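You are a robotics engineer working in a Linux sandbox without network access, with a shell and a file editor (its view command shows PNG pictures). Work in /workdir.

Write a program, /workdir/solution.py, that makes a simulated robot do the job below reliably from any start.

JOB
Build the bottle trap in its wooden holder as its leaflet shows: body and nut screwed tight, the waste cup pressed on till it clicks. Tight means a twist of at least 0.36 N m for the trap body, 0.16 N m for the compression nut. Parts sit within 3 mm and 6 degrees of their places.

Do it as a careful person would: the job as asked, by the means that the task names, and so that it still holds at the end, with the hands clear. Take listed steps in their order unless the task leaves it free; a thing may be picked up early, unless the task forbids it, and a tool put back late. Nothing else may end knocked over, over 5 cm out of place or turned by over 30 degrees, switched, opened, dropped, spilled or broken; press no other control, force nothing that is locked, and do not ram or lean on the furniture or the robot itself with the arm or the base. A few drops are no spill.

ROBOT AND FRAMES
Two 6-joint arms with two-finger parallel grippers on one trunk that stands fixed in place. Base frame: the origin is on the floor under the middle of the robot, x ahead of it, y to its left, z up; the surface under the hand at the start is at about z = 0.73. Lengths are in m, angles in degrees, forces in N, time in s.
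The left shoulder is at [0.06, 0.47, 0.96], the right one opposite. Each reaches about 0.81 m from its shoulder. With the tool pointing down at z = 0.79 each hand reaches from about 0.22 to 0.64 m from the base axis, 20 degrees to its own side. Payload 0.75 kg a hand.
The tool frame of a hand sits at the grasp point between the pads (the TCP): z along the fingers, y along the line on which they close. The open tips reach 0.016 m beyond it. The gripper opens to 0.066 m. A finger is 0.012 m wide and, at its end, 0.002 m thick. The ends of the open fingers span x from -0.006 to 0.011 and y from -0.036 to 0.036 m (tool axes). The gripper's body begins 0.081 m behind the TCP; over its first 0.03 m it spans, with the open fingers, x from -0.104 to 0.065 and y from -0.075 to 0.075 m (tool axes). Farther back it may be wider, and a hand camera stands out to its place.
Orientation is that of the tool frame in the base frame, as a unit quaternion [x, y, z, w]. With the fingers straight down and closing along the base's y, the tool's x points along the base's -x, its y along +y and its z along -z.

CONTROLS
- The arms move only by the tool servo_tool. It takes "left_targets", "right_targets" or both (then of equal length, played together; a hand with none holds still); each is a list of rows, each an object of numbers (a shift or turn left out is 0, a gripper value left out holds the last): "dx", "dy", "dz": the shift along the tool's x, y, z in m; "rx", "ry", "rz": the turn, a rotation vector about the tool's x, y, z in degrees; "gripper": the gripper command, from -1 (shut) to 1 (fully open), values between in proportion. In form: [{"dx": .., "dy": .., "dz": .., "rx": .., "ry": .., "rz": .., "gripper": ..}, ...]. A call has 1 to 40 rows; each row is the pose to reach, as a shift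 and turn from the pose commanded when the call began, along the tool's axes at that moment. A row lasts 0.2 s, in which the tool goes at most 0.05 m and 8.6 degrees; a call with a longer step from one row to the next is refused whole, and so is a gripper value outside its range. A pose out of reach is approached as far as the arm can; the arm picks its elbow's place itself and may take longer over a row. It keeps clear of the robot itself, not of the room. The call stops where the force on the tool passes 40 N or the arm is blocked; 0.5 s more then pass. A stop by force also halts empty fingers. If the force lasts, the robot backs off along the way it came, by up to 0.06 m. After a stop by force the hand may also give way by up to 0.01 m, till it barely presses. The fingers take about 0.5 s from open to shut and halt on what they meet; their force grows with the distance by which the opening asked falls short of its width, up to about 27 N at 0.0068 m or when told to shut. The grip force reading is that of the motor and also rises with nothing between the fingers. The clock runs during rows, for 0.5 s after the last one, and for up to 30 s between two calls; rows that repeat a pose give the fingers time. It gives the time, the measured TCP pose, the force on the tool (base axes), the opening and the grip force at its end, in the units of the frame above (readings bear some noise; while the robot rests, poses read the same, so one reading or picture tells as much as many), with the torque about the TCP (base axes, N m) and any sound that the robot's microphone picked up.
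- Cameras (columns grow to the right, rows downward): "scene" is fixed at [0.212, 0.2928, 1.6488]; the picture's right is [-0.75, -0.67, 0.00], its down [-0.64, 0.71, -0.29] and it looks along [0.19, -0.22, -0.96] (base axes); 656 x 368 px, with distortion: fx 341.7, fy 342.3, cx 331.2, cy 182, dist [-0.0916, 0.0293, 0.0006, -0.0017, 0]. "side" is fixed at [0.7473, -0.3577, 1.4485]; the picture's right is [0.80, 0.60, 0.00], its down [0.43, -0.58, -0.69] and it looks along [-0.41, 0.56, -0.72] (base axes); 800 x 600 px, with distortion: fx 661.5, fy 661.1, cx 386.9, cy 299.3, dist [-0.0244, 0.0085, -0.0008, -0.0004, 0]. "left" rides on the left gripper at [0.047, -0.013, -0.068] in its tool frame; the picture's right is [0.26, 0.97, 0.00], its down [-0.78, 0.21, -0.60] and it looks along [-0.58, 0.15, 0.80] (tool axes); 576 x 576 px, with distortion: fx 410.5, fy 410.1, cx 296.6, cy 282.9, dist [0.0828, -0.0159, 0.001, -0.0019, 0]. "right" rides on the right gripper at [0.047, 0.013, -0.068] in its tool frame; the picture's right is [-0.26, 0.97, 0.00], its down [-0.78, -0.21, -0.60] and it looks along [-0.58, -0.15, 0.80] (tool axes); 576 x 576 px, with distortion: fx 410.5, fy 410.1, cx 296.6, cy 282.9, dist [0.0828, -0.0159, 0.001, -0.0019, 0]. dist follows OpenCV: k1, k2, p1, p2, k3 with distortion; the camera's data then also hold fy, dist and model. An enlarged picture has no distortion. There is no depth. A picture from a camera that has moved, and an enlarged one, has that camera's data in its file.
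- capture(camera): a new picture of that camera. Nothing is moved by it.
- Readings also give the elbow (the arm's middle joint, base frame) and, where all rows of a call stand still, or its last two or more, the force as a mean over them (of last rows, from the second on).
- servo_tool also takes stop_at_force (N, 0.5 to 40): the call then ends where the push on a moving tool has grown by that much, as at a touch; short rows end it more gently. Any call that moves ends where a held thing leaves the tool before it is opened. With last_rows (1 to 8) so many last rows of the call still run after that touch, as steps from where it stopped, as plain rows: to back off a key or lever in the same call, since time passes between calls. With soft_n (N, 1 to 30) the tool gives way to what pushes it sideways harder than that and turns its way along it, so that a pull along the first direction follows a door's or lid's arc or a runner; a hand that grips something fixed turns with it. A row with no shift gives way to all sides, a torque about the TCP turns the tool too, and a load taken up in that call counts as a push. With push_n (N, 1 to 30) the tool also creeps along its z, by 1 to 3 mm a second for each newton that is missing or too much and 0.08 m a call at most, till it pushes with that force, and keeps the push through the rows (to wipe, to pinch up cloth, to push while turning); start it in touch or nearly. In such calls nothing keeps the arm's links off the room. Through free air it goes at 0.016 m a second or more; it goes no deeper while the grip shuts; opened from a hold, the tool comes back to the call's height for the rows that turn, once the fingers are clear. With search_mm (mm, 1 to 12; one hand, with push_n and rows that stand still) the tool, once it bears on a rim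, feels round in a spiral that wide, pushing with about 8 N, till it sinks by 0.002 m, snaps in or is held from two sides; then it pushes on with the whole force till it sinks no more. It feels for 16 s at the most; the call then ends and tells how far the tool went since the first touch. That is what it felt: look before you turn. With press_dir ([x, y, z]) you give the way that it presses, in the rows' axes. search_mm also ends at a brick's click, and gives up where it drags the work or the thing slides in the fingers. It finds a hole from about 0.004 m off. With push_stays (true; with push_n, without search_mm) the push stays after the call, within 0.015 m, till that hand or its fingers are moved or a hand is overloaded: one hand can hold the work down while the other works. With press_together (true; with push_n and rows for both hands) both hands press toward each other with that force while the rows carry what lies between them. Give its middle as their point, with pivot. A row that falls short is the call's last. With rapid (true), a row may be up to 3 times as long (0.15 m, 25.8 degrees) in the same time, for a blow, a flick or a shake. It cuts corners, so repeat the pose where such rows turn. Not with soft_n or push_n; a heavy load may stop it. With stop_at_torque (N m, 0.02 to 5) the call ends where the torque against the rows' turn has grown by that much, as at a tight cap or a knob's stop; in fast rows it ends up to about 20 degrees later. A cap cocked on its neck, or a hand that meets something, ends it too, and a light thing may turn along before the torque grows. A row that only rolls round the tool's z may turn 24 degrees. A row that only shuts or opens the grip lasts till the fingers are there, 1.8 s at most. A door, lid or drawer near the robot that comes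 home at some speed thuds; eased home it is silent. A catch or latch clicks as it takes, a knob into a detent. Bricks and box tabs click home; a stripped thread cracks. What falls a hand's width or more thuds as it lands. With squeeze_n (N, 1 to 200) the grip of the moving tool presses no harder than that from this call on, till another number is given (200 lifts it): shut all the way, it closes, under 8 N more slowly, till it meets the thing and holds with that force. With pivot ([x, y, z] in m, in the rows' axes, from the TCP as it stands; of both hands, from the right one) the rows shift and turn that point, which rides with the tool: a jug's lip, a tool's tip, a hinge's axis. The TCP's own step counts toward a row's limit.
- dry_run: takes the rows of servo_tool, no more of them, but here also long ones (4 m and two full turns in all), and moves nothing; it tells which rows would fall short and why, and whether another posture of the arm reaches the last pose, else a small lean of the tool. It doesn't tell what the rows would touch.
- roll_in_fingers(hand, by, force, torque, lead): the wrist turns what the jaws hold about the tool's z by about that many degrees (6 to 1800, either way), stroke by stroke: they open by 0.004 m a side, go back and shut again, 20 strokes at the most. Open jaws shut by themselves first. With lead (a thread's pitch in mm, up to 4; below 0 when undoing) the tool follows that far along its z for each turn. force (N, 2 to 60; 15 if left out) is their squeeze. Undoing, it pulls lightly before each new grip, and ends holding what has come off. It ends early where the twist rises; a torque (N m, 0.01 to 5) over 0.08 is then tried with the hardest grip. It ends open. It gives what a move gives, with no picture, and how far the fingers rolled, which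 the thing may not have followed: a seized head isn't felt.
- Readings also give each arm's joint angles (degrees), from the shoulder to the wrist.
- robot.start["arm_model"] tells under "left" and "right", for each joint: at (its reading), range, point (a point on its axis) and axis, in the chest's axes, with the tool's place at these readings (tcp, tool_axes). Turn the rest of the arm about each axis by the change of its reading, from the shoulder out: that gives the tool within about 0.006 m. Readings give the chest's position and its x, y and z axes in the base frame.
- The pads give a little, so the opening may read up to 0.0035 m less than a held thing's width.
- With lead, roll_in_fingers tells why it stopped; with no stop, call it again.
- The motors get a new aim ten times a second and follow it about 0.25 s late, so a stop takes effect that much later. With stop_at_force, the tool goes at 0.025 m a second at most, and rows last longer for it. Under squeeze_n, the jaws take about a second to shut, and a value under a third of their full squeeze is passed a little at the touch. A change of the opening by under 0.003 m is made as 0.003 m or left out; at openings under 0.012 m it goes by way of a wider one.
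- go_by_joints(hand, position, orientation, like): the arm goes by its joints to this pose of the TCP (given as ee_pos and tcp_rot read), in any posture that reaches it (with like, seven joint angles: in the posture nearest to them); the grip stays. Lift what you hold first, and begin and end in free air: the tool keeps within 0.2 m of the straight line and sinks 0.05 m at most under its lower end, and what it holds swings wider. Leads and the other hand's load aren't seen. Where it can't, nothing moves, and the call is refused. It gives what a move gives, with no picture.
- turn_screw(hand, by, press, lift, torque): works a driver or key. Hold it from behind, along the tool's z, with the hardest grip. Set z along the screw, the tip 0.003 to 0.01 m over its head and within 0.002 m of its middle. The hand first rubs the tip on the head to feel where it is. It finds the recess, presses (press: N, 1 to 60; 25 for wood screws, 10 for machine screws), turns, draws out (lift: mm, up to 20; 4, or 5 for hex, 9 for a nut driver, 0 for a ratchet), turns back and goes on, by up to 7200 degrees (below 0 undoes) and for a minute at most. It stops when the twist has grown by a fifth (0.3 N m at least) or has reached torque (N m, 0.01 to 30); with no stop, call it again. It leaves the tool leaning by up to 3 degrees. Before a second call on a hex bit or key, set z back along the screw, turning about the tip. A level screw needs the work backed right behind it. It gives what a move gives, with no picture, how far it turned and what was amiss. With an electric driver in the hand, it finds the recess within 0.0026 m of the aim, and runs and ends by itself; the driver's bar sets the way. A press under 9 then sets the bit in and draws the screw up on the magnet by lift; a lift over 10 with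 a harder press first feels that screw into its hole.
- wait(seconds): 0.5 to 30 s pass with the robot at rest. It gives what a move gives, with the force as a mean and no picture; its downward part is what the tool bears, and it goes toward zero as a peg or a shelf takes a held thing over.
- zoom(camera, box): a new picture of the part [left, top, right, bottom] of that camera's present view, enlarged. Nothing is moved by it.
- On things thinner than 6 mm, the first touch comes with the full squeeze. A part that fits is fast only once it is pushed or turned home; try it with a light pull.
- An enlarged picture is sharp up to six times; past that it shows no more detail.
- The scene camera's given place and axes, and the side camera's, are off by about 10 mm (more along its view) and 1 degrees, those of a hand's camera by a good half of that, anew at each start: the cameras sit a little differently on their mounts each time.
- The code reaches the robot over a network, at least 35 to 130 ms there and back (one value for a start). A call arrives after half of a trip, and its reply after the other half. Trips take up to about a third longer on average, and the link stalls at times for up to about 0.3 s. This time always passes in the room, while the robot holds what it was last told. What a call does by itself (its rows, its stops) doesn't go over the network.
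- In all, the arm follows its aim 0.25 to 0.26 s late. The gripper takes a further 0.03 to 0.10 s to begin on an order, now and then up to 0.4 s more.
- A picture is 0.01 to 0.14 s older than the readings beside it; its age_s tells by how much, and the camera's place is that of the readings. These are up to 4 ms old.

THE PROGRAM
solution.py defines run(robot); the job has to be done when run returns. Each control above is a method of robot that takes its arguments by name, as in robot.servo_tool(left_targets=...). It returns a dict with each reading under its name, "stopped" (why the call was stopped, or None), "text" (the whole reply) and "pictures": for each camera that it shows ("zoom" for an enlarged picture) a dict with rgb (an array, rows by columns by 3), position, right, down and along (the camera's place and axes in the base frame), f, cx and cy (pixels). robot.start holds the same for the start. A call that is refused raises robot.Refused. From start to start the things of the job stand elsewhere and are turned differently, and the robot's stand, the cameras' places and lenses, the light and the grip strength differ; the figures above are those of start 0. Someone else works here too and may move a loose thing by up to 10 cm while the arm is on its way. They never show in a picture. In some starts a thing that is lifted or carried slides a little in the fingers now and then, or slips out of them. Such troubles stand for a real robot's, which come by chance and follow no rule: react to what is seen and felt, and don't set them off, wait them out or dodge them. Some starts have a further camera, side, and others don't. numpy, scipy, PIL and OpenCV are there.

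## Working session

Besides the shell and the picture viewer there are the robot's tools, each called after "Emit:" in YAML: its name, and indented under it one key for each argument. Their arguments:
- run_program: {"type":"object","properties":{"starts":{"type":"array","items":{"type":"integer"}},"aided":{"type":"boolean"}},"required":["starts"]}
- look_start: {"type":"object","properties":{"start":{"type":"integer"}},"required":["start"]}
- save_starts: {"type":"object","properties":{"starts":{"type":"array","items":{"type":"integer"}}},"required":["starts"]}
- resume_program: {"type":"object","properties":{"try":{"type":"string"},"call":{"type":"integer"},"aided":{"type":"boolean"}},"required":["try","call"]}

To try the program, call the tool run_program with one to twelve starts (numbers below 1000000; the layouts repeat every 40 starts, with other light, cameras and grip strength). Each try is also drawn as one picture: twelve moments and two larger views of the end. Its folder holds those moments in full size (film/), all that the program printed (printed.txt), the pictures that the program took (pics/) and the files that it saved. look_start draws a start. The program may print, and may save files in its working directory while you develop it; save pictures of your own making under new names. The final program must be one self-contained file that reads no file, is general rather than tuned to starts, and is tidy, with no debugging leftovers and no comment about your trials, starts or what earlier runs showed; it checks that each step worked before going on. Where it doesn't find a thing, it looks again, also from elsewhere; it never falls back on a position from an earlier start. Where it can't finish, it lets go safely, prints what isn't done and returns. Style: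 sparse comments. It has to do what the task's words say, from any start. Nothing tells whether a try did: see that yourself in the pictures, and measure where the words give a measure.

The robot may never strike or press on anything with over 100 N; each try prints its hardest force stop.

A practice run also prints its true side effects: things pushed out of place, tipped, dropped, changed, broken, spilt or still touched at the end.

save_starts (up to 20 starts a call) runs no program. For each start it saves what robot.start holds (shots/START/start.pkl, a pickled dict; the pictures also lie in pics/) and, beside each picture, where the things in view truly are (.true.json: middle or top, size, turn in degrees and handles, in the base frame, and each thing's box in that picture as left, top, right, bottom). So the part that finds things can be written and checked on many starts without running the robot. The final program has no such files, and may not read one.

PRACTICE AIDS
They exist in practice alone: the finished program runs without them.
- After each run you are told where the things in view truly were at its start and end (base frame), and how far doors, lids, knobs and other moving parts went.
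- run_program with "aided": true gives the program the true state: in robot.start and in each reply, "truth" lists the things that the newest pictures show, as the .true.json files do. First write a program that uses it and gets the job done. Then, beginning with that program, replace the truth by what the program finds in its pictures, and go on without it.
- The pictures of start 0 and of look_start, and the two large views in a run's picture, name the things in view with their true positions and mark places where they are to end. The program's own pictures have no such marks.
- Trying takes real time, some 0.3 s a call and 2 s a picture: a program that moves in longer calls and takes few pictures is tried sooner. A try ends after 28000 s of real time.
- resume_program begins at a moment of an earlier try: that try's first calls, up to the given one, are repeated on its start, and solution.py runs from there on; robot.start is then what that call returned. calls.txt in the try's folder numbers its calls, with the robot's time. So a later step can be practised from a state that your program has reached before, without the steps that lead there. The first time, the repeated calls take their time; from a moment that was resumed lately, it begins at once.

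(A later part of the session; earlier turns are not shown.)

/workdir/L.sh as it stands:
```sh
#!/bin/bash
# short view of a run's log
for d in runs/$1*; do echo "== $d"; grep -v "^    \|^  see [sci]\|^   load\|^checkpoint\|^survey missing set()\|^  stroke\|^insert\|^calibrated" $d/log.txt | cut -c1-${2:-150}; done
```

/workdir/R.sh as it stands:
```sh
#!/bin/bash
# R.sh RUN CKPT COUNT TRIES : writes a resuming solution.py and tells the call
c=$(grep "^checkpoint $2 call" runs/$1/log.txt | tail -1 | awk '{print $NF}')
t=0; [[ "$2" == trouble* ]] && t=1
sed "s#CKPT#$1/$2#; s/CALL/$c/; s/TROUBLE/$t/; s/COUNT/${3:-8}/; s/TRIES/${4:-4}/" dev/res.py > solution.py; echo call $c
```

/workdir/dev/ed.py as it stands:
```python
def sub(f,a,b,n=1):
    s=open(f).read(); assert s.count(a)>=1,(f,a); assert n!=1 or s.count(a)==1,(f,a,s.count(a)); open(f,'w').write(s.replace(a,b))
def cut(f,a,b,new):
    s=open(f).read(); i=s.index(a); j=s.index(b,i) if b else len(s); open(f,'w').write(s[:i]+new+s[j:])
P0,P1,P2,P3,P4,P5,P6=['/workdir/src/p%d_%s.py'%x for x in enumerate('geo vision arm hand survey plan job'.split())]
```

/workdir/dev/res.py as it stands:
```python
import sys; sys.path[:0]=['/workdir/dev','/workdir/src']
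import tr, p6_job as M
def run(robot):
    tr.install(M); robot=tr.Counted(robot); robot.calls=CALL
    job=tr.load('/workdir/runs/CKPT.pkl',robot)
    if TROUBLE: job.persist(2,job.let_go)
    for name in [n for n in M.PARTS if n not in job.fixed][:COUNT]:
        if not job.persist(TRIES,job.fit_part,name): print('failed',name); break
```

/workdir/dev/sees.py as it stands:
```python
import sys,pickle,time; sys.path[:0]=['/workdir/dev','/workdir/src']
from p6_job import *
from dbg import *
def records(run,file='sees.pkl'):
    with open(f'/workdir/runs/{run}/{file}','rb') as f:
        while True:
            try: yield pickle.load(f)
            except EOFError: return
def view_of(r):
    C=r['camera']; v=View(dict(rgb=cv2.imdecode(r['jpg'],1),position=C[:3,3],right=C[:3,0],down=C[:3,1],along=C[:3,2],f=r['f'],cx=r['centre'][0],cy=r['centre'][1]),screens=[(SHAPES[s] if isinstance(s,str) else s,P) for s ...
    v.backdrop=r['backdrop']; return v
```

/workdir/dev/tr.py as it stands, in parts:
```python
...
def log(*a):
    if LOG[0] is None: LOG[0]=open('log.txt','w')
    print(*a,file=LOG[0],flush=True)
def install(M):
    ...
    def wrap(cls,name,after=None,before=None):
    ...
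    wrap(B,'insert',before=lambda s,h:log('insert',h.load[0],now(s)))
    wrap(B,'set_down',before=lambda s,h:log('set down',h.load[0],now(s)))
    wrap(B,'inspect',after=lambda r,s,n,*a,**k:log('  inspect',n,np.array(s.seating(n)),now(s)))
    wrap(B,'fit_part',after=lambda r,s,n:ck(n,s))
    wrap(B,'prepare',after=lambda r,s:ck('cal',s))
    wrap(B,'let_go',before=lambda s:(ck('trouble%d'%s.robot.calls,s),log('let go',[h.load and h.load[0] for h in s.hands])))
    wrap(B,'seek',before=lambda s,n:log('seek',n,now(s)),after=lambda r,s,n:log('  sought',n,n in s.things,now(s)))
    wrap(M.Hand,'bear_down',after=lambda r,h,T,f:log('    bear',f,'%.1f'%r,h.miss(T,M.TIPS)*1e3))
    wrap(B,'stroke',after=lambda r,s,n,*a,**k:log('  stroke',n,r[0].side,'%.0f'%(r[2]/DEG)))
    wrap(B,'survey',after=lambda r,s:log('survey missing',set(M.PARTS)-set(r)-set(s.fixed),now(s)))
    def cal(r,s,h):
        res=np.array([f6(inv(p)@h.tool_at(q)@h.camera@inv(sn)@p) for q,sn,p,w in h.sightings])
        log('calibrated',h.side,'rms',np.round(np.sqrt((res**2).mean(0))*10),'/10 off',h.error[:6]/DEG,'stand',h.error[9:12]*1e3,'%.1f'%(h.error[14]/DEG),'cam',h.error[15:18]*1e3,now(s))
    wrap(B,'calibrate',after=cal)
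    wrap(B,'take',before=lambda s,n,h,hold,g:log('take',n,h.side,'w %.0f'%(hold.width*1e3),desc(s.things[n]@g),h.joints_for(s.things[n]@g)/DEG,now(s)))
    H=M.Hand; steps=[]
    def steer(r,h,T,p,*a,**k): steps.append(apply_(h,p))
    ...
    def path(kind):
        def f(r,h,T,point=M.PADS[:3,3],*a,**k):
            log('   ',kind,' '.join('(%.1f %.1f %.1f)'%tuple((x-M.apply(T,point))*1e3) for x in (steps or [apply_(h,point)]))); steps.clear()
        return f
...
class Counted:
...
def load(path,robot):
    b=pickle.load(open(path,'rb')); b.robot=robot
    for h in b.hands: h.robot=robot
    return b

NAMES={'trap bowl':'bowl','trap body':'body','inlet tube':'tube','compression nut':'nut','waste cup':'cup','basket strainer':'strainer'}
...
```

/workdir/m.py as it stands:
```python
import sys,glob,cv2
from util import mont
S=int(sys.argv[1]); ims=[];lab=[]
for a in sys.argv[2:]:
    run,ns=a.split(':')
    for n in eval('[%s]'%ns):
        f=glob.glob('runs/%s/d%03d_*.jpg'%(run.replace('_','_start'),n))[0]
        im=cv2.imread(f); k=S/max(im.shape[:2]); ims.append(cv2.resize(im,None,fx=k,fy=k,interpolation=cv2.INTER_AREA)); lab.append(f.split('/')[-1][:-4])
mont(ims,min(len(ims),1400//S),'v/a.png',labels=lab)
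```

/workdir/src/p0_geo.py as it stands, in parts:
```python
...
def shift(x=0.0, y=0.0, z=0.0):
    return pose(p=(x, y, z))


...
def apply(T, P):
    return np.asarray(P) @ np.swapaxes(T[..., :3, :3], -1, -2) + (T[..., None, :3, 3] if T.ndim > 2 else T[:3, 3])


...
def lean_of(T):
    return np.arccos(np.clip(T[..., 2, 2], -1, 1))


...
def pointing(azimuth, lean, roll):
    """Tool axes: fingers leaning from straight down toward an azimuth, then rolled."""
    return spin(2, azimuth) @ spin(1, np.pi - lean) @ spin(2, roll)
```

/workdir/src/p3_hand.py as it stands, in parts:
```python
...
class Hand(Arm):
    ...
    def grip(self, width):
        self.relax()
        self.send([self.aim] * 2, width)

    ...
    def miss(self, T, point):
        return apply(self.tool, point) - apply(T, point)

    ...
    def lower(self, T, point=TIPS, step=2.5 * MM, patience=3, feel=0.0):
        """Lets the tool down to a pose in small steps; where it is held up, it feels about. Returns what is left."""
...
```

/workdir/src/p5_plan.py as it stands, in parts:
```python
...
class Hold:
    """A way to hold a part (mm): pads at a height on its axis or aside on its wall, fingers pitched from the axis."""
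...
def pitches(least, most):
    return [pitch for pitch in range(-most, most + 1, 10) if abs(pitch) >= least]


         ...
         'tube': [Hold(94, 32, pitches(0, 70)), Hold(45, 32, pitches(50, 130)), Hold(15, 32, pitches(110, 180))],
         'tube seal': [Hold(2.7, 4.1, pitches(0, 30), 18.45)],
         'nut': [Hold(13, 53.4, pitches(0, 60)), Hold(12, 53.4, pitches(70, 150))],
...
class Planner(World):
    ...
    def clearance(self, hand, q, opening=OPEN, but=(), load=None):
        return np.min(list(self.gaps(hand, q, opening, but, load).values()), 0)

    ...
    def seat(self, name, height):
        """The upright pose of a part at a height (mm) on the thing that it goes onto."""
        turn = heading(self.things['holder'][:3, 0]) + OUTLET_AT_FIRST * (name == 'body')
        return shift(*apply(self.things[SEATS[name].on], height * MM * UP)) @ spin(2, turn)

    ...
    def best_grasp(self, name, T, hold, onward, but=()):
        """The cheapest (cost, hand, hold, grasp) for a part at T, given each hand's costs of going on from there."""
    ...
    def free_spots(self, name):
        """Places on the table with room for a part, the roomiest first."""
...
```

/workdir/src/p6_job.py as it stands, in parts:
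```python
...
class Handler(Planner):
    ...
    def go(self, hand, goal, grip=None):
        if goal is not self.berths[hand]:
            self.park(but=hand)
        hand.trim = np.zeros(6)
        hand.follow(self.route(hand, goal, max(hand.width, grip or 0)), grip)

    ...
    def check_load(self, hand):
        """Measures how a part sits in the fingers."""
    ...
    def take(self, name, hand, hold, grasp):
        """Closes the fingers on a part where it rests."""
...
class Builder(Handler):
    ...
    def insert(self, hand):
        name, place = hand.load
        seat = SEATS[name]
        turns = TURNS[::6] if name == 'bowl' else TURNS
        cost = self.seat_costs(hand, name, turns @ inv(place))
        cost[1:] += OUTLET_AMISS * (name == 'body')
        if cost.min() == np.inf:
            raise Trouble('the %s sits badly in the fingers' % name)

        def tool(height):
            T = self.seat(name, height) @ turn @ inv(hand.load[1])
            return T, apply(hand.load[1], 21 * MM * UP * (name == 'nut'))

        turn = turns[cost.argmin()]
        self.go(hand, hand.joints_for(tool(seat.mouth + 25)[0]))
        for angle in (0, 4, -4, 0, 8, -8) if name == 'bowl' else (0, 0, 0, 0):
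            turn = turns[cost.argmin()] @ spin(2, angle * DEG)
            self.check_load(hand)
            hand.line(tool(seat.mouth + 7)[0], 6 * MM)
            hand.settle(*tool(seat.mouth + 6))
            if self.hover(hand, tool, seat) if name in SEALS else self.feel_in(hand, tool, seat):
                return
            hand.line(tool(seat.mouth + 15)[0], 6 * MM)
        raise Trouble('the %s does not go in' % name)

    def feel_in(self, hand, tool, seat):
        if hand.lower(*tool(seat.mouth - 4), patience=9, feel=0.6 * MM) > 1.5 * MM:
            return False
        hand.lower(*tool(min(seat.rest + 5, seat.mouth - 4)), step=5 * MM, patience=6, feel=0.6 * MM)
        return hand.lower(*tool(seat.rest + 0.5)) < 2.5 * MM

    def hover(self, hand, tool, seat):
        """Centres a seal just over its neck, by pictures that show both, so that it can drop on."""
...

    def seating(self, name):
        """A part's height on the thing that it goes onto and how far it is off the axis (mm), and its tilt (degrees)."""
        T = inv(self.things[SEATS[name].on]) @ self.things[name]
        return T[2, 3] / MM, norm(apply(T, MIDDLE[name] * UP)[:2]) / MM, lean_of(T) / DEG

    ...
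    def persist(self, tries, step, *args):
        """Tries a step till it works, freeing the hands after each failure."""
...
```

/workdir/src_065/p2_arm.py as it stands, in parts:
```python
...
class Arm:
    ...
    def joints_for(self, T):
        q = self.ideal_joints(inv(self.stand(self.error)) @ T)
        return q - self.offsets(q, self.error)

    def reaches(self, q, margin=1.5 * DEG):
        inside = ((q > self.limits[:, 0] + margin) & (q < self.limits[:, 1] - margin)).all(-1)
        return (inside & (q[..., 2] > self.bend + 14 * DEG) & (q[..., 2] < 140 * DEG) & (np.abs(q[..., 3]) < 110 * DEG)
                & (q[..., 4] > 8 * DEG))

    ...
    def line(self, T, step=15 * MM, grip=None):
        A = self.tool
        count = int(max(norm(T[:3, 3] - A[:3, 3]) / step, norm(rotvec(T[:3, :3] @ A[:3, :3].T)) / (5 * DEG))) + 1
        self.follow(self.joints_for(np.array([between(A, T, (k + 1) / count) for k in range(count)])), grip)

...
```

```bash
cd /workdir && python t41.py 05 'tube seal'; awk '/^take tube seal/{f=1} f{print} /checkpoint tube seal/{exit}' runs/065_start16/log.txt | cut -c1-200 | head -70
```

```text
053_start12 miss held -0.2 tan 0.3 z 0.4 tip 1.9 lean 10 -> z -36.6 tilt 0 high side 53
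056_start3 miss held 0.0 tan -0.4 z 2.8 tip 5.4 lean 23 -> z -36.9 tilt 1 high side 107
056_start6 miss held 0.0 tan -0.5 z 0.9 tip 1.6 lean 1
056_start7 miss held -0.3 tan -0.6 z 1.5 tip 3.3 lean 0 -> z -4.8 tilt 20 high side 54
056_start7 miss held 0.1 tan 0.4 z -0.8 tip 2.0 lean 20 -> z -6.4 tilt 18 high side 146
056_start7 miss held 0.4 tan 0.0 z 2.7 tip 4.1 lean 0 -> z -37.0 tilt 12 high side 78
056_start8 miss held 0.3 tan -0.2 z -1.3 tip 0.6 lean 22 -> z -38.2 tilt 0 high side 161
058_start1 miss held 0.8 tan 0.2 z 0.1 tip 1.1 lean 21 -> z -37.4 tilt 0 high side -35
059_start10 miss held -0.1 tan 0.6 z 1.0 tip 4.9 lean 18 -> z -37.6 tilt 0 high side 147
059_start11 miss held -0.2 tan 0.2 z 0.9 tip 2.3 lean 7 -> z -37.8 tilt 1 high side 97
059_start13 miss held 0.2 tan 0.1 z 1.0 tip 2.8 lean 1 -> z -37.4 tilt 1 high side 62
059_start5 miss held 0.6 tan -0.1 z -1.5 tip 2.5 lean 20 -> z -37.5 tilt 0 high side 152
059_start9 miss held -0.1 tan -0.2 z 2.6 tip 4.0 lean 0 -> z -37.1 tilt 4 high side 70
take tube seal right w 4 lean 20 [-52.4  44.2  83.7 -22.7  44.4  74.3] t=805 c=525
  see spot tube seal d [ 0.6 -0.6  0.8  0.3  0.3 -0. ] at [305.9 -29.  744.8] lean 0.3 0.91 406 sh 0.90 #36 tone -0.28 -0.85
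  see spot tube seal d [-0.3  0.2  0.1  0.1  0.1  0. ] at [305.7 -28.7 745. ] lean 0.1 0.94 358 sh 0.80 #37 tone -0.35 -0.81
    settle (0.7 1.2 0.9) (-0.1 0.2 0.8)
    lower (0.7 0.2 0.5) (0.3 0.6 0.5) (-0.0 -0.1 -1.1)
    settle (-0.0 -0.1 -0.3)
    lower (-0.0 -0.1 -1.3)
    grip 0.0 -> 4.0 28N
  see check_load tube seal d [0.1 0.1 1.5 0.3 3.  0.2] at [305.8 -28.1 790.9] lean 2.9 0.89 241 sh 0.54 #38 tone -0.55 -0.79
   load w 4.0 [ 3.9 18.2 16.5] yaw 0.5
insert tube seal t=833 c=543
  see check_load tube seal d [ 0.1 -0.1 -0.1  0.1 -0.5 -0. ] at [470.7 -61.2 934. ] lean 0.3 0.91 241 sh 0.54 #39 tone -0.09 -0.89
   load w 4.0 [ 4.1 18.2 16.5] yaw -50.5
    settle (0.4 0.3 1.2)
  see check_load tube seal d [ 0.  -0.  -0.  -0.  -0.2 -0.3] at [471.  -61.2 913.7] lean 0.5 0.93 241 sh 0.54 #40 tone -0.01 -0.92
   load w 4.0 [ 4.1 18.2 16.5] yaw -50.8
   neck d [-0.4 -0.4 -0.  -0.   0.   0. ] top [470.2 -61.8 906.7] 0.81 177 #41
    settle (0.3 -0.1 -0.2)
  see check_load tube seal d [ 0.   0.  -0.   0.1 -0.1 -0.3] at [470.1 -62.1 907.6] lean 0.2 0.93 242 sh 0.54 #42 tone 0.05 -0.94
   load w 4.0 [ 4.1 18.1 16.6] yaw -50.8
   neck d [-0.4 -0.1  0.1  0.   0.1 -0. ] top [469.9 -62.1 906.8] 0.80 142 #43
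    grip 18.0 -> 17.8 0N
  see inspect tube seal d [ 0.1  0.4 -6.9 -9.4 20.2  0.5] at [470.5 -61.9 900.7] lean 22.3 0.84 378 sh 0.85 #44 tone -0.54 -0.81
  inspect tube seal [98.9  1.6 22.3] t=853 c=558
   !! fit_part: the tube seal has missed its seat
checkpoint trouble558 call 558
let go [None, None]
    grip 66.0 -> 65.7 0N
  see inspect tube seal d [-0.1  0.1  0.2  0.1 -0.1 -1.5] at [470.5 -61.8 900.9] lean 22.2 0.84 384 sh 0.86 #45 tone -0.53 -0.82
  inspect tube seal [99.   1.7 22.2] t=862 c=564
take tube seal right w 4 lean 38 [-34.1  39.   65.3 -36.7  65.3  41.7] t=862 c=564
  see spot tube seal d [ 0.2 -0.2  0.2  0.1 -0.   0. ] at [470.5 -62.1 901. ] lean 22.1 0.90 405 sh 0.90 #46 tone -0.02 -1.00
  see spot tube seal d [-0.1 -0.2  0.2 -0.   0.1 -0. ] at [470.4 -62.1 901.3] lean 22.2 0.87 335 sh 0.75 #47 tone -0.37 -0.90
    settle (-0.7 -0.5 -1.0)
    lower (0.4 -0.3 0.1) (-0.1 -0.2 -0.6)
    settle (-0.1 -0.2 0.2)
    lower (-0.1 -0.2 -0.8)
    grip 0.0 -> 3.0 28N
  see check_load tube seal d [ 0.  -2.8 -0.3 -1.7  1.1 -0.1] at [484.6 -71.1 943.3] lean 23.5 0.81 237 sh 0.54 #48 tone -0.48 -0.82
   load w 2.6 [  8.1 -17.5  17.5] yaw -53.8
insert tube seal t=881 c=579
  see check_load tube seal d [-0.   0.2 -0.4 -0.5  0.5 -0.3] at [470.2 -61.9 928.7] lean 0.4 0.79 240 sh 0.54 #49 tone -0.68 -0.79
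   load w 2.6 [  8.2 -17.6  17.9] yaw -70.9
    settle (0.1 0.2 0.2)
  see check_load tube seal d [ 0.1  0.6 -0.4  0.5 -0.2 -0.4] at [470.3 -61.6 912.4] lean 0.7 0.76 239 sh 0.54 #50 tone -0.62 -0.81
   load w 2.6 [  8.  -17.9  18.5] yaw -71.1
   neck d [0. 0. 0. 0. 0. 0.] top [470.  -62.1 906.8] 0.78 208 #51
    settle (-0.3 0.3 0.6)
  see check_load tube seal d [-0.1 -0.7  0.5 -0.6  0.3 -0. ] at [468.8 -62.1 910.2] lean 0.8 0.79 239 sh 0.54 #52 tone -0.52 -0.84
   load w 2.6 [  8.2 -17.5  17.8] yaw -70.4
   neck d [-0.5 -0.2 -0.1  0.   0.2 -0. ] top [469.9 -62.4 906.7] 0.76 141 #53
    settle (0.2 -0.4 -0.4)
  see check_load tube seal d [ 0.   0.2 -0.2  0.  -0.1  0.5] at [470.6 -62.5 908.1] lean 0.1 0.77 240 sh 0.54 #54 tone -0.52 -0.86
   load w 2.6 [  8.2 -17.6  18. ] yaw -70.2
   neck d [ 0.3  0.3  0.   0.1  0.  -0. ] top [470.2 -62.2 906.7] 0.78 127 #55
    grip 16.6 -> 16.5 0N
  see inspect tube seal d [-0.6 -0.5 -8.9 -9.3 11.2 -0.5] at [470.  -62.  899.2] lean 14.6 0.82 334 sh 0.75 #56 tone -0.02 -0.99
  inspect tube seal [97.5  0.5 14.6] t=902 c=597
    settle (0.3 -0.0 -0.0)
    lower (0.9 -0.0 8.6) (-0.3 -0.0 5.8) (-0.2 0.3 3.8) (0.9 0.5 3.4) (0.8 0.4 3.2) (0.7 0.6 2.9) (2.3 2.9 3.1) (-1.0 0.4 2.7) (2.6 1.5 0.3) (1.2 0.1 -0.4)
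    lower (0.1 0.6 24.6) (-0.7 -0.8 21.0) (-0.2 -0.8 17.8) (-0.6 -0.2 14.7) (-0.6 -0.5 11.1) (-0.9 -0.9 5.6) (1.0 -0.5 1.7) (1.5 0.8 1.6) (0.8 0.3 1.5) (1.2 -0.1 1.5)
    grip 42.0 -> 41.9 0N
  see inspect tube seal d [  4.8   5.9 -28.8   9.6 -10.9  -0.9] at [470.7 -60.8 869.4] lean 0.3 0.85 213 sh 0.51 #57 tone -0.38 -0.81
  inspect tube seal [67.7  1.5  0. ] t=937 c=625
checkpoint tube seal call 625
```

```bash
cd /workdir && python t41.py 0[56] 'bowl seal' | cut -c1-110 | tail -22; cat > e.py <<'EOF'
import sys; sys.path[:0]=['dev']
from ed import *
sub(P6,"""            if self.hover(hand, tool, seat) if name in SEALS else self.feel_in(hand, tool, seat):
""","""            if {'bowl seal': self.hover, 'tube seal': self.slip_on}.get(name, self.feel_in)(hand, tool, seat):
""")
sub(P6,"""    def seating(self, name):""",'''    def slip_on(self, hand, tool, seat):
        """Starts a close-fitting seal on its neck, till the fingertip inside it meets the rim."""
        if not self.hover(hand, tool, seat):
            return False
        hand.lower(*tool(seat.mouth - 3), step=1.5 * MM, patience=2)
        self.check_load(hand)
        return lean_of(hand.tool @ hand.load[1]) < 5 * DEG

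    def seating(self, name):''')
sub(P5,"'tube seal': [Hold(2.7, 4.1,","'tube seal': [Hold(4.3, 4.1,")
sub('dev/tr.py',"    wrap(B,'stroke'","    wrap(B,'slip_on',after=lambda r,s,h,tool,seat:log('  slip_on',r,h.miss(*tool(seat.mouth))*1e3,'lean %.1f'%(M.lean_of(h.tool@h.load[1])/DEG),'tips %.1f'%((M.apply(h.tool,[[-.0005,0,.016],[.0078,0,.016]])[:,2].min()-(h.tool@h.load[1])[2,3])*1e3)))\n    wrap(B,'stroke'")
EOF
python e.py; cat > dev/cyc.py <<'EOF'
import sys; sys.path[:0]=['/workdir/dev','/workdir/src']
import tr, p6_job as M, pickle
from p6_job import *
def run(robot):
    tr.install(M); robot=tr.Counted(robot); robot.calls=CALL
    job=tr.load('/workdir/runs/CKPT.pkl',robot); rng=np.random.default_rng(SEED); name='tube seal'
    def off():
        hold=Hold(4,41,pitches(0,30)); cost,hand,hold,grasp=job.best_grasp(name,job.things[name],hold,[(hold.pitches[:,None]/0.4)**2]*2,['tube'])
        try: job.take(name,hand,hold,grasp)
        except Trouble: pass
        hand.line(shift(z=0.06)@hand.tool,6*MM); del job.things[name]
        spots=list(islice(job.free_spots(name),6))
        for _ in range(300):
            p=spots[rng.integers(len(spots))][0]+0.025*UP
            T=shift(*p)@pointing(rng.uniform(-3,3),5*DEG,rng.uniform(-3,3)); q=hand.joints_for(T)
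            if hand.reaches(q,8*DEG) and job.clearance(hand,q[None],OPEN,['table'])[0]>0.005: break
        job.go(hand,q); hand.grip(OPEN); hand.line(shift(z=0.04)@hand.tool); job.things[name]=shift(p[0],p[1],TABLE)
    for k in range(NAMES[0].__int__()):
        tr.log('CYCLE',k)
        if not job.persist(4,job.fit_part,name): break
        job.fixed.pop(); off()
EOF
cat > C.sh <<'EOF'
#!/bin/bash
c=$(grep "^checkpoint $2 call" runs/$1/log.txt | tail -1 | awk '{print $NF}')
sed "s#CKPT#$1/$2#; s/CALL/$c/; s/SEED/$3/; s/NAMES/[$4]/" dev/cyc.py > solution.py; echo call $c
EOF
chmod +x C.sh; ./C.sh 065_start16 tube 1 8
```

```text
056_start3 miss held 0.2 tan -0.3 z 1.9 tip 3.6 lean 1 -> z -16.5 tilt 0 high side 115
056_start6 miss held -0.3 tan 0.5 z 0.5 tip 1.9 lean 0 -> z -16.2 tilt 0 high side 144
056_start7 miss held -0.1 tan -0.4 z 1.1 tip 2.6 lean 1 -> z -8.8 tilt 13 high side 60
056_start8 miss held 0.2 tan 0.4 z 2.6 tip 4.3 lean 1 -> z -16.3 tilt 1 high side -103
058_start1 miss held -0.6 tan 0.1 z -0.2 tip -0.1 lean 1 -> z -17.4 tilt 0 high side 29
059_start10 miss held -0.2 tan -0.1 z 0.1 tip 2.8 lean 13 -> z -16.0 tilt 0 high side -62
059_start11 miss held -0.1 tan 0.2 z 0.9 tip 1.9 lean 0 -> z -16.8 tilt 5 high side 71
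059_start13 miss held 0.0 tan 0.3 z 0.4 tip 1.9 lean 2 -> z -16.6 tilt 4 high side 75
059_start5 miss held -0.3 tan 0.5 z 1.9 tip 3.0 lean 1 -> z -16.4 tilt 2 high side -63
059_start9 miss held -0.1 tan 0.3 z 1.6 tip 3.3 lean 1 -> z -16.3 tilt 1 high side -85
065_start15 miss held -0.7 tan 0.1 z 1.5 tip 2.2 lean 0 -> z -15.8 tilt 4 high side -82
065_start16 miss held 0.1 tan 0.3 z 0.5 tip 0.8 lean 10 -> z -16.0 tilt 0 high side -136
065_start17 miss held -0.0 tan 0.1 z 1.4 tip 3.0 lean 10 -> z -16.0 tilt 0 high side 149
call 511
```

Emit:
resume_program:
  try: "065_start16"
  call: 511

```text
start 16: the program crashed; ended at 888 s after 73 calls; force stops 0; side effects: none; picture: runs/068_start16/film.png
truly, at the start (base frame, m): trap bowl middle [0.509, 0.148, 0.76], turned 122.0 degrees; bowl seal middle [0.33, 0.05, 0.746], turned -97.0 degrees; inlet tube middle [0.573, -0.02, 0.782], turned 70.0 degrees; tube seal middle [0.32, -0.029, 0.747], turned -97.0 degrees; basket strainer middle [0.303, 0.15, 0.744], turned 77.0 degrees; trap body middle [0.455, -0.155, 0.756], turned 130.0 degrees; compression nut middle [0.438, -0.274, 0.742], turned 176.0 degrees; waste cup middle [0.318, -0.191, 0.749], turned 6.0 degrees; soap tank middle [0.36, 0.26, 0.753], turned -90.0 degrees; drip dish middle [0.445, 0.26, 0.738], turned -90.0 degrees; seal rest middle [0.326, 0.015, 0.737], turned -7.0 degrees; bristle head middle [0.54, 0.26, 0.749], turned -90.0 degrees; tank cap middle [0.615, 0.26, 0.739], turned -90.0 degrees; tube stand middle [0.575, -0.185, 0.747], turned -90.0 degrees
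truly, at the end (base frame, m): trap bowl middle [0.488, -0.066, 0.774], turned 30.0 degrees; bowl seal middle [0.49, -0.07, 0.789], turned -128.0 degrees; inlet tube middle [0.499, -0.09, 0.856], turned 42.0 degrees; tube seal middle [0.501, -0.095, 0.873], turned 166.0 degrees; basket strainer middle [0.303, 0.15, 0.744], turned 77.0 degrees; trap body middle [0.498, -0.092, 0.826], turned -79.0 degrees; compression nut middle [0.438, -0.274, 0.742], turned 176.0 degrees; waste cup middle [0.318, -0.191, 0.749], turned 6.0 degrees; tube stand middle [0.575, -0.185, 0.747], turned -90.0 degrees; seal rest middle [0.326, 0.016, 0.737], turned -7.0 degrees; trap leaflet middle [0.795, 0.033, 0.863], turned -87.0 degrees; green tea towel middle [0.451, 0.609, 0.754], its own corners [[0.445, 0.627, 0.733], [0.539, 0.499, 0.745], [0.37, 0.534, 0.733], [0.411, 0.742, 0.733]], 23% lying open; bristle head middle [0.54, 0.26, 0.749], turned -90.0 degrees; tank cap middle [0.615, 0.26, 0.739], turned -90.0 degrees; drip dish middle [0.445, 0.26, 0.738], turned -90.0 degrees
Traceback (most recent call last):
  File "solution.py", line 21, in run
    job.fixed.pop(); off()
                     ~~~^^
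  File "solution.py", line 17, in off
    job.go(hand,q); hand.grip(OPEN); hand.line(shift(z=0.04)@hand.tool); job.things[name]=shift(p[0],p[1],TABLE)
    ~~~~~~^^^^^^^^
  File "/workdir/src/p6_job.py", line 37, in go
    hand.follow(self.route(hand, goal, max(hand.width, grip or 0)), grip)
    ~~~~~~~~~~~^^^^^^^^^^^^^^^^^^^^^^^^^^^^^^^^^^^^^^^^^^^^^^^^^^^^^^^^^^
  File "/workdir/src/p2_arm.py", line 178, in follow
    self.send(aims + aims[-1:], grip)
    ~~~~~~~~~^^^^^^^^^^^^^^^^^^^^^^^^
  File "/workdir/dev/tr.py", line 98, in send
    send0(h,aims,grip)
    ~~~~~^^^^^^^^^^^^^
  File "/workdir/src/p2_arm.py", line 164, in send
    raise Trouble('the %s arm was stopped: %s' % (self.side, halt))
p0_geo.Trouble: the right arm was stopped: stopped in row 12 (right hand): the held thing left the tool; the commanded pose is now the measured one
```

```bash
cd /workdir && cut -c1-200 runs/068_start16/log.txt | tail -42; ls runs/068_start16/*.jpg | wc -l; python m.py 345 068_16:5,6,7,8,9,10,11,12 2>&1 | tail -1
```

```text
CYCLE 0
survey missing set() t=803 c=525
take tube seal right w 4 lean 20 [-52.4  44.   83.7 -22.6  44.7  74.1] t=803 c=525
  see spot tube seal d [ 0.5 -0.3  0.3  0.3  0.3  0. ] at [305.8 -28.8 744.8] lean 0.3 0.91 393 sh 0.87 #1 tone -0.36 -0.86
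  see spot tube seal d [ 0.1 -0.1  0.3  0.   0.1  0. ] at [306.  -28.9 745.1] lean 0.1 0.94 360 sh 0.81 #2 tone -0.36 -0.84
    settle (0.2 -0.4 -0.4)
    lower (0.1 0.3 2.1) (-0.0 2.1 1.0) (0.6 -0.7 0.2) (1.3 -0.5 0.2) (0.9 0.1 -0.1)
    settle (0.9 0.1 0.7)
    lower (0.9 0.1 -0.3)
    grip 0.0 -> 2.6 28N
  see check_load tube seal d [ 1.5 -2.4 -0.9  0.  -1.1  0. ] at [307.7 -31.  790.5] lean 1.3 0.91 290 sh 0.65 #3 tone -0.44 -0.83
   load w 2.6 [ 8.4 18.1 20. ] yaw 0.1
insert tube seal t=832 c=543
  see check_load tube seal d [ 0.1 -0.1 -0.1 -0.1 -0.8 -0. ] at [470.7 -61.8 933.5] lean 1.0 0.92 293 sh 0.66 #4 tone -0.01 -0.91
   load w 2.3 [ 8.6 18.1 20. ] yaw -70.6
    settle (-0.2 0.2 0.4)
  see check_load tube seal d [ 0.1 -0.  -0.  -0.  -0.3 -0. ] at [470.6 -60.8 913.9] lean 0.2 0.94 292 sh 0.66 #5 tone 0.01 -0.92
   load w 2.3 [ 8.7 18.  20. ] yaw -70.6
   neck d [-0.6 -0.3  0.1  0.  -0.   0. ] top [470.  -61.9 906.8] 0.84 247 #6
    settle (-0.4 0.4 -0.6) (-0.3 -0.5 -0.4) (-0.1 0.1 0.2)
  see check_load tube seal d [ 0.  -0.  -0.1  0.  -0.2 -0. ] at [470.4 -61.3 909. ] lean 0.2 0.94 292 sh 0.66 #7 tone 0.14 -0.93
   load w 2.3 [ 8.7 18.  20.1] yaw -70.7
   neck d [ 0.1 -0.1 -0.  -0.1  0.1  0. ] top [470.2 -61.8 906.7] 0.80 178 #8
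    lower (0.6 -0.4 5.0) (0.7 -0.5 3.6) (-0.4 -0.6 1.6) (0.5 1.2 1.9) (0.4 0.5 0.3) (0.8 0.1 -0.0)
  see check_load tube seal d [ 0.   0.  -0.1  0.1 -0.1 -0.4] at [470.4 -62.4 903.8] lean 0.1 0.89 292 sh 0.65 #9 tone 0.12 -0.93
   load w 2.3 [ 8.7 18.  20.2] yaw -71.3
  slip_on True [ 0.1 -0.6 -2.9] lean 0.1 tips 3.5
    grip 16.3 -> 16.2 0N
  see examine tube seal d [ -2.1   0.1 -34.5   0.3   0.2  -0. ] at [469.8 -60.5 869.4] lean 0.3 0.84 235 sh 0.56 #10 tone -0.17 -0.87
  inspect tube seal [67.6  1.4  0. ] t=865 c=569
checkpoint tube seal call 569
take tube seal right w 41 lean 10 [-45.   47.4  49.6   2.8  73.4  -6.3] t=865 c=569
  see spot tube seal d [ 0.1  0.1  0.4  0.3 -0.  -0. ] at [470.  -60.6 869.7] lean 0.3 0.86 239 sh 0.53 #11 tone -0.56 -0.76
  see spot tube seal d [-0.2 -0.3  0.2  0.1  0.1 -0. ] at [469.6 -60.5 869.9] lean 0.1 0.84 242 sh 0.54 #12 tone -0.68 -0.75
    settle (0.3 0.7 2.5)
    lower (-0.1 -0.5 -2.2)
    settle (-0.1 -0.5 -1.4)
    lower (-0.1 -0.5 -2.4)
    grip 0.0 -> 39.3 28N
    reply stopped in row 12 (right hand): the held thing left the tool; the commanded pose is now the measured one {}
12
```

View /workdir/runs/068_start16/film.png

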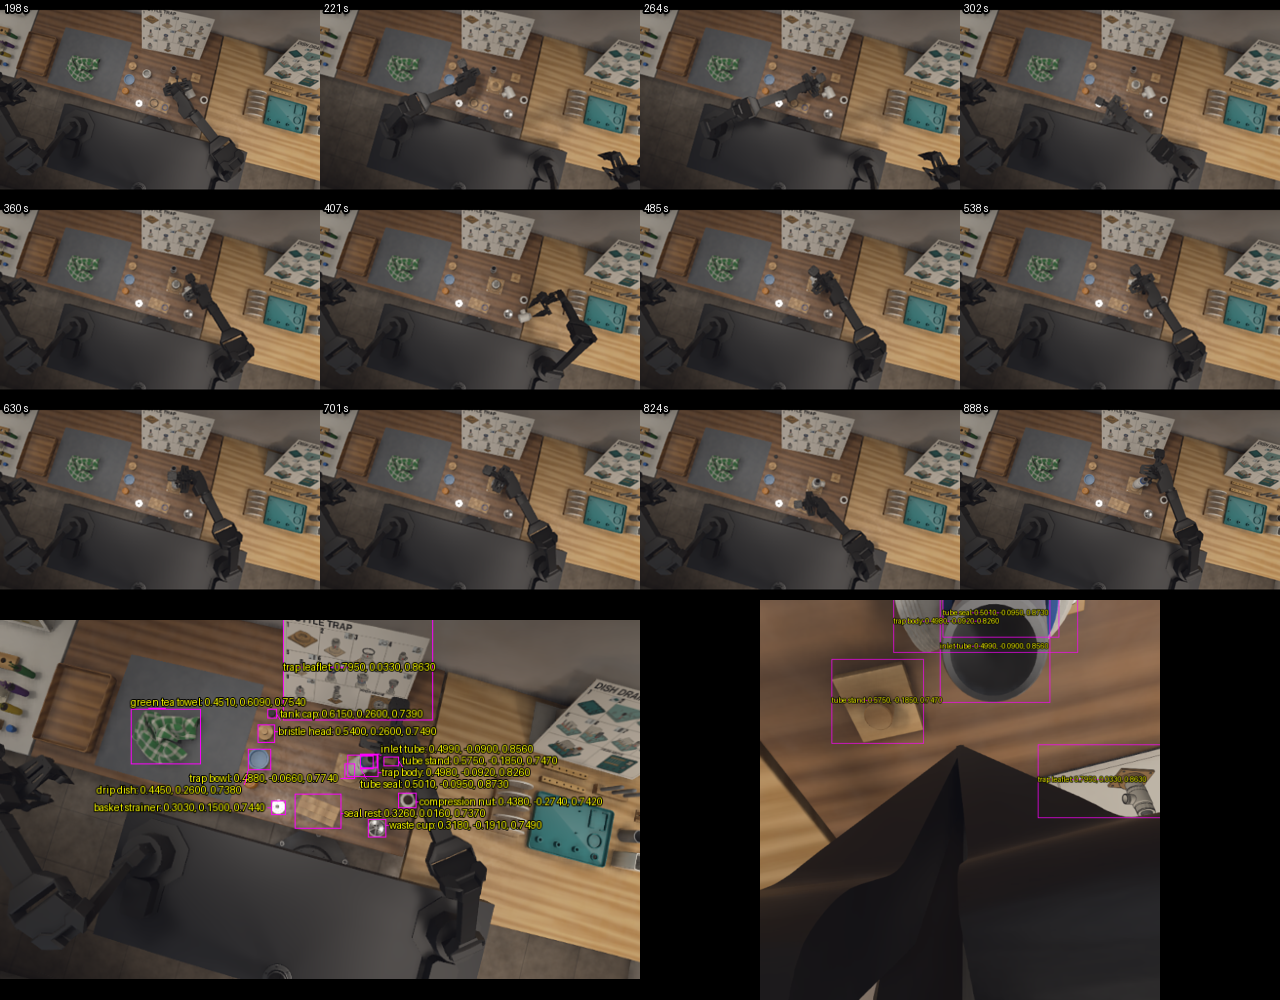

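```bash
cd /workdir && cat > e.py <<'EOF'
import sys; sys.path[:0]=['dev']
from ed import *
sub(P5,"'tube seal': [Hold(4.3, 4.1,","'tube seal': [Hold(3.7, 4.1,")
sub('dev/cyc.py',"        try: job.take(","        sq=lambda n:robot.servo_tool(**{hand.side+'_targets':[{'dx':0.0}],'squeeze_n':n})\n        sq(1.5)\n        try: job.take(")
sub('dev/cyc.py',"        hand.line(shift(z=0.06)","        hand.grip(0); hand.line(shift(z=0.06)")
sub('dev/cyc.py',"hand.grip(OPEN); hand.line","hand.grip(OPEN); sq(200); hand.line")
EOF
python e.py; ./C.sh 065_start16 tube 1 8
```

```text
call 511
```

Emit:
resume_program:
  try: "065_start16"
  call: 511

```text
start 16: the program crashed; ended at 914 s after 95 calls; force stops 0; side effects: none; picture: runs/069_start16/film.png
truly, at the start (base frame, m): trap bowl middle [0.509, 0.148, 0.76], turned 122.0 degrees; bowl seal middle [0.33, 0.05, 0.746], turned -97.0 degrees; inlet tube middle [0.573, -0.02, 0.782], turned 70.0 degrees; tube seal middle [0.32, -0.029, 0.747], turned -97.0 degrees; basket strainer middle [0.303, 0.15, 0.744], turned 77.0 degrees; trap body middle [0.455, -0.155, 0.756], turned 130.0 degrees; compression nut middle [0.438, -0.274, 0.742], turned 176.0 degrees; waste cup middle [0.318, -0.191, 0.749], turned 6.0 degrees; soap tank middle [0.36, 0.26, 0.753], turned -90.0 degrees; drip dish middle [0.445, 0.26, 0.738], turned -90.0 degrees; seal rest middle [0.326, 0.015, 0.737], turned -7.0 degrees; bristle head middle [0.54, 0.26, 0.749], turned -90.0 degrees; tank cap middle [0.615, 0.26, 0.739], turned -90.0 degrees; tube stand middle [0.575, -0.185, 0.747], turned -90.0 degrees
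truly, at the end (base frame, m): trap bowl middle [0.485, -0.06, 0.768], turned 28.0 degrees; bowl seal middle [0.486, -0.06, 0.784], turned -130.0 degrees; inlet tube middle [0.486, -0.059, 0.853], turned 80.0 degrees; tube seal middle [0.486, -0.06, 0.872], turned -160.0 degrees; basket strainer middle [0.303, 0.15, 0.744], turned 77.0 degrees; trap body middle [0.487, -0.071, 0.826], turned -81.0 degrees; compression nut middle [0.438, -0.274, 0.742], turned 176.0 degrees; waste cup middle [0.318, -0.191, 0.749], turned 6.0 degrees; tube stand middle [0.575, -0.185, 0.747], turned -90.0 degrees; seal rest middle [0.326, 0.016, 0.737], turned -7.0 degrees; trap leaflet middle [0.795, 0.033, 0.863], turned -87.0 degrees; bristle head middle [0.54, 0.26, 0.749], turned -90.0 degrees; drip dish middle [0.445, 0.26, 0.738], turned -90.0 degrees; soap tank middle [0.36, 0.26, 0.753], turned -90.0 degrees; green tea towel middle [0.451, 0.609, 0.754], its own corners [[0.445, 0.627, 0.733], [0.539, 0.499, 0.745], [0.37, 0.534, 0.733], [0.411, 0.742, 0.733]], 23% lying open; tank cap middle [0.615, 0.26, 0.739], turned -90.0 degrees
Traceback (most recent call last):
  File "solution.py", line 23, in run
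    job.fixed.pop(); off()
                     ~~~^^
  File "solution.py", line 13, in off
    hand.grip(0); hand.line(shift(z=0.06)@hand.tool,6*MM); del job.things[name]
                  ~~~~~~~~~^^^^^^^^^^^^^^^^^^^^^^^^^^^^^^
  File "/workdir/src/p2_arm.py", line 183, in line
    self.follow(self.joints_for(np.array([between(A, T, (k + 1) / count) for k in range(count)])), grip)
    ~~~~~~~~~~~^^^^^^^^^^^^^^^^^^^^^^^^^^^^^^^^^^^^^^^^^^^^^^^^^^^^^^^^^^^^^^^^^^^^^^^^^^^^^^^^^^^^^^^^^
  File "/workdir/src/p2_arm.py", line 178, in follow
    self.send(aims + aims[-1:], grip)
    ~~~~~~~~~^^^^^^^^^^^^^^^^^^^^^^^^
  File "/workdir/dev/tr.py", line 98, in send
    send0(h,aims,grip)
    ~~~~~^^^^^^^^^^^^^
  File "/workdir/src/p2_arm.py", line 164, in send
    raise Trouble('the %s arm was stopped: %s' % (self.side, halt))
p0_geo.Trouble: the right arm was stopped: stopped in row 13 (right hand): the held thing left the tool; the commanded pose is now the measured one
```

```bash
cd /workdir && grep "CYCLE\|slip_on\|inspect\|!!\|grip 0.0\|^take tube seal [a-z]* w 4 " runs/069_start16/log.txt | cut -c1-120
```

```text
CYCLE 0
take tube seal right w 4 lean 20 [-52.4  44.1  83.7 -22.6  44.5  74.2] t=803 c=525
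    grip 0.0 -> 4.0 28N
  slip_on True [ 0.3 -0.6 -2.4] lean 0.7 tips 1.4
  inspect tube seal [96.   0.8 16.4] t=862 c=567
  inspect tube seal [67.7  0.9  0. ] t=889 c=589
    grip 0.0 -> 39.9 3N
    grip 0.0 -> 39.9 3N
```

```bash
cd /workdir && ./R.sh 067_start16 dropped 8 8; tail -2 runs/067_start16/calls.txt
```

```text
call 686
685 694.8 s zoom
686 695.9 s capture
```

Emit:
resume_program:
  try: "067_start16"
  call: 686

```text
start 16: the program ran to its end; ended at 1915 s after 877 calls; force stops 0; side effects: none; picture: runs/070_start16/film.png
truly, at the start (base frame, m): trap bowl middle [0.509, 0.148, 0.76], turned 122.0 degrees; bowl seal middle [0.33, 0.05, 0.746], turned -97.0 degrees; inlet tube middle [0.573, -0.02, 0.782], turned 70.0 degrees; tube seal middle [0.32, -0.029, 0.747], turned -97.0 degrees; basket strainer middle [0.303, 0.15, 0.744], turned 77.0 degrees; trap body middle [0.455, -0.155, 0.756], turned 130.0 degrees; compression nut middle [0.438, -0.274, 0.742], turned 176.0 degrees; waste cup middle [0.318, -0.191, 0.749], turned 6.0 degrees; soap tank middle [0.36, 0.26, 0.753], turned -90.0 degrees; drip dish middle [0.445, 0.26, 0.738], turned -90.0 degrees; seal rest middle [0.326, 0.015, 0.737], turned -7.0 degrees; bristle head middle [0.54, 0.26, 0.749], turned -90.0 degrees; tank cap middle [0.615, 0.26, 0.739], turned -90.0 degrees; tube stand middle [0.575, -0.185, 0.747], turned -90.0 degrees
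truly, at the end (base frame, m): trap bowl middle [0.485, -0.06, 0.768], turned 147.0 degrees; bowl seal middle [0.486, -0.06, 0.784], turned 99.0 degrees; inlet tube middle [0.485, -0.059, 0.853], turned 160.0 degrees; tube seal middle [0.485, -0.059, 0.872], turned 41.0 degrees; basket strainer middle [0.485, -0.059, 0.929], turned 37.0 degrees; trap body middle [0.479, -0.07, 0.826], turned -122.0 degrees; compression nut middle [0.485, -0.06, 0.867], turned 52.0 degrees; waste cup middle [0.485, -0.059, 0.911], turned -44.0 degrees; seal rest middle [0.327, 0.015, 0.737], turned -7.0 degrees; tube stand middle [0.574, -0.182, 0.747], turned -89.0 degrees; plate divider middle [0.425, -0.63, 0.778], turned -90.0 degrees; drip dish middle [0.445, 0.26, 0.738], turned -90.0 degrees; soap tank middle [0.36, 0.26, 0.753], turned -90.0 degrees; plate divider middle [0.465, -0.63, 0.778], turned -90.0 degrees; bristle head middle [0.54, 0.26, 0.749], turned -90.0 degrees; trap leaflet middle [0.795, 0.033, 0.863], turned -87.0 degrees
Trouble: the tube seal has missed its seat
```

```bash
cd /workdir && ./L.sh 070 | head -80
```

```text
== runs/070_start16
survey missing {'bowl', 'cup'} t=701 c=700
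  see examine bowl d [-0.1 -0.   0.1  0.   0.  23.3] at [ 381.2 -115.1  754.8] lean 83.9 0.71 839 sh 1.00 #1 tone 0.47 -0.14
take bowl right w 49 lean 42 [-67.3  58.8  60.9  41.8  79.6  13.3] t=709 c=703
  see examine bowl d [-0.1 -0.3 -0.1 -0.   0.  -0. ] at [470.1 -62.1 738.5] lean 0.1 0.74 669 sh 0.90 #6 tone 0.56 -0.14
  inspect bowl [8.5 0.3 0. ] t=772 c=740
survey missing {'cup'} t=782 c=754
take bowl seal left w 4 lean 30 [ 36.1  60.6  55.5 -18.7  38.5  39. ] t=782 c=754
   neck d [ 0.4  0.2 -0.2  0.1  0.  -0. ] top [470.4 -61.6 798.4] 0.78 320 #12
   neck d [-0.   0.2  0.2  0.2  0.1 -0. ] top [470.4 -61.5 798.6] 0.76 337 #14
   neck d [-0.4  0.3 -0.1  0.1  0.1 -0. ] top [470.  -61.7 798.5] 0.76 345 #16
  see examine bowl seal d [  0.4   0.1 -18.4   0.4   0.2   0. ] at [470.6 -61.3 782.6] lean 0.2 0.81 386 sh 0.58 #17 tone -0.61 -0.40
  inspect bowl seal [44.1  0.7  0. ] t=834 c=794
survey missing {'cup'} t=843 c=808
take body right w 42 lean 58 [-46.   61.   65.7  19.4 108.9 154.7] t=843 c=808
  see examine body d [  0.8   0.1   0.    0.8  -0.7 -30.4] at [470.9 -61.  791.1] lean 0.6 0.67 572 sh 1.00 #22 tone 0.10 -0.15
  inspect body [52.6  1.9  0. ] t=906 c=844
take body right w 42 lean 20 [-38.   52.4  43.5 -17.8  79.9  77.4] t=906 c=844
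  see examine body d [ 1.4  0.7  0.2 -0.2 -0.5 11. ] at [470.5 -61.9 786.3] lean 0.6 0.67 568 sh 1.00 #25 tone 0.04 -0.16
  inspect body [47.9  1.1  0. ] t=1141 c=988
take body right w 58 lean 10 [-43.8  49.6  52.9  -0.7  68.1  13.3] t=1141 c=988
  see examine body d [ 1.  -0.3 -0.1 -0.2 -0.6  2.3] at [470.1 -61.9 786.1] lean 0.6 0.69 567 sh 1.00 #28 tone 0.07 -0.17
  inspect body [47.6  0.8  0. ] t=1174 c=1012
survey missing {'cup'} t=1183 c=1026
take tube left w 32 lean 50 [ 58.2  42.9 104.  -73.1  49.4 -72.5] t=1183 c=1026
  see examine tube d [-0.8  0.5 -0.1  0.3  0.3  0. ] at [470.4 -61.8 801.7] lean 0.1 0.84 226 sh 0.76 #34 tone 0.15 -0.38
  inspect tube [15.6  0.7  0. ] t=1276 c=1091
survey missing {'cup'} t=1286 c=1105
take tube seal left w 4 lean 30 [ 44.8  47.7  83.5  -4.4  77.9 -12.7] t=1286 c=1105
   neck d [-0.5  0.1 -0.1  0.   0.   0. ] top [470.  -61.9 906.6] 0.88 101 #40
   neck d [ 0.2 -0.1 -0.2  0.1  0.2 -0. ] top [470.4 -62.3 906.4] 0.95 110 #42
  slip_on True [-0.7 -0.7  0. ] lean 0.4 tips 2.0
  see examine tube seal d [ -1.1  -2.   -5.6 -14.5  15.7  -1.7] at [471.2 -61.2 900.8] lean 21.0 0.87 415 sh 0.90 #44 tone 0.06 -1.13
  inspect tube seal [99.4  0.6 21. ] t=1342 c=1145
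   !! fit_part: the tube seal has missed its seat
let go [None, None]
  see examine tube seal d [ 0.2  0.1  0.2  0.1 -0.2 -3.5] at [471.  -61.2 900.9] lean 20.8 0.89 413 sh 0.90 #45 tone 0.02 -1.12
  inspect tube seal [99.5  0.6 20.8] t=1351 c=1151
take tube seal right w 4 lean 28 [-38.6  38.7  62.  -18.6  59.5  96.4] t=1351 c=1151
   neck d [-0.5  0.6 -1.  -0.2  0.3 -0. ] top [470.8 -61.2 905.4] 0.61 165 #51
   neck d [-0.2 -0.5  0.7 -0.  -0.1 -0. ] top [470.3 -61.5 906.1] 0.63 145 #53
  slip_on True [ 0.5 -0.7 -0.7] lean 0.1 tips 2.0
  see examine tube seal d [  1.6   1.  -36.   -0.3  -0.5  -0. ] at [469.9 -60.6 869.3] lean 0.5 0.84 239 sh 0.57 #55 tone -0.21 -0.85
  inspect tube seal [68.2  1.   0. ] t=1408 c=1190
survey missing {'cup'} t=1415 c=1204
take nut right w 53 lean 20 [-20.5  39.8  94.1 -27.2  42.2  85.3] t=1415 c=1204
  see examine nut d [-1.1  0.8  0.   0.4 -0.   0. ] at [470.  -62.2 861.2] lean 0.2 0.82 491 sh 0.68 #60 tone 0.32 -0.15
  inspect nut [60.1  0.7  0. ] t=1474 c=1246
take nut right w 53 lean 20 [-37.9  54.6  37.4 -18.1  86.   83. ] t=1474 c=1246
  see examine nut d [-0.2  0.5  0.1 -0.2 -0.   0. ] at [470.5 -61.7 856.4] lean 0.2 0.82 489 sh 0.68 #63 tone 0.34 -0.15
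  inspect nut [55.3  0.3  0. ] t=1672 c=1370
take nut right w 53 lean 10 [-43.6  47.9  49.5  -1.2  73.5  16.7] t=1672 c=1370
  see examine nut d [ 0.  -0.7  0.3 -0.1 -0.1 -0. ] at [470.4 -61.6 856.2] lean 0.1 0.77 461 sh 0.66 #66 tone 0.36 -0.16
  inspect nut [55.1  0.1  0. ] t=1706 c=1392
survey missing {'cup'} t=1715 c=1406
take cup right w 39 lean 13 [-17.5  55.4  58.5   8.9  55.4 -43. ] t=1715 c=1406
set down cup t=1740 c=1422
survey missing {'cup'} t=1767 c=1447
seek cup t=1767 c=1447
  see examine cup d [-0.8  0.3  0.6  0.1  0.1  6.1] at [ 283.8 -171.1  749.3] lean 68.7 0.83 734 sh 1.00 #70 tone -0.23 0.21
  sought cup True t=1777 c=1462
take cup right w 60 lean 53 [-29.5  53.6  79.1 -31.2  91.4 -73.5] t=1777 c=1462
  see examine cup d [ 0.3 -0.4 -0.1  0.1  0.2  0. ] at [471.5 -61.  894. ] lean 0.1 0.87 693 sh 0.95 #75 tone 0.11 -0.15
  inspect cup [92.9  1.4  0. ] t=1832 c=1497
  see examine cup d [-0.1  0.4 -1.2  0.1  0.  -0. ] at [471.1 -61.  892.7] lean 0.1 0.87 710 sh 0.96 #76 tone 0.08 -0.15
  inspect cup [91.6  1.   0. ] t=1856 c=1514
take strainer left w 14 lean 40 [35.1 66.3 44.4  7.3 29.1 -9. ] t=1865 c=1528
  see examine strainer d [-0.3 -0.  -0.  -0.1 -0.3 -0. ] at [471.4 -60.  916. ] lean 0.3 0.83 204 sh 0.54 #81 tone -0.60 -0.39
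  inspect strainer [23.3  1.   0. ] t=1915 c=1563
```

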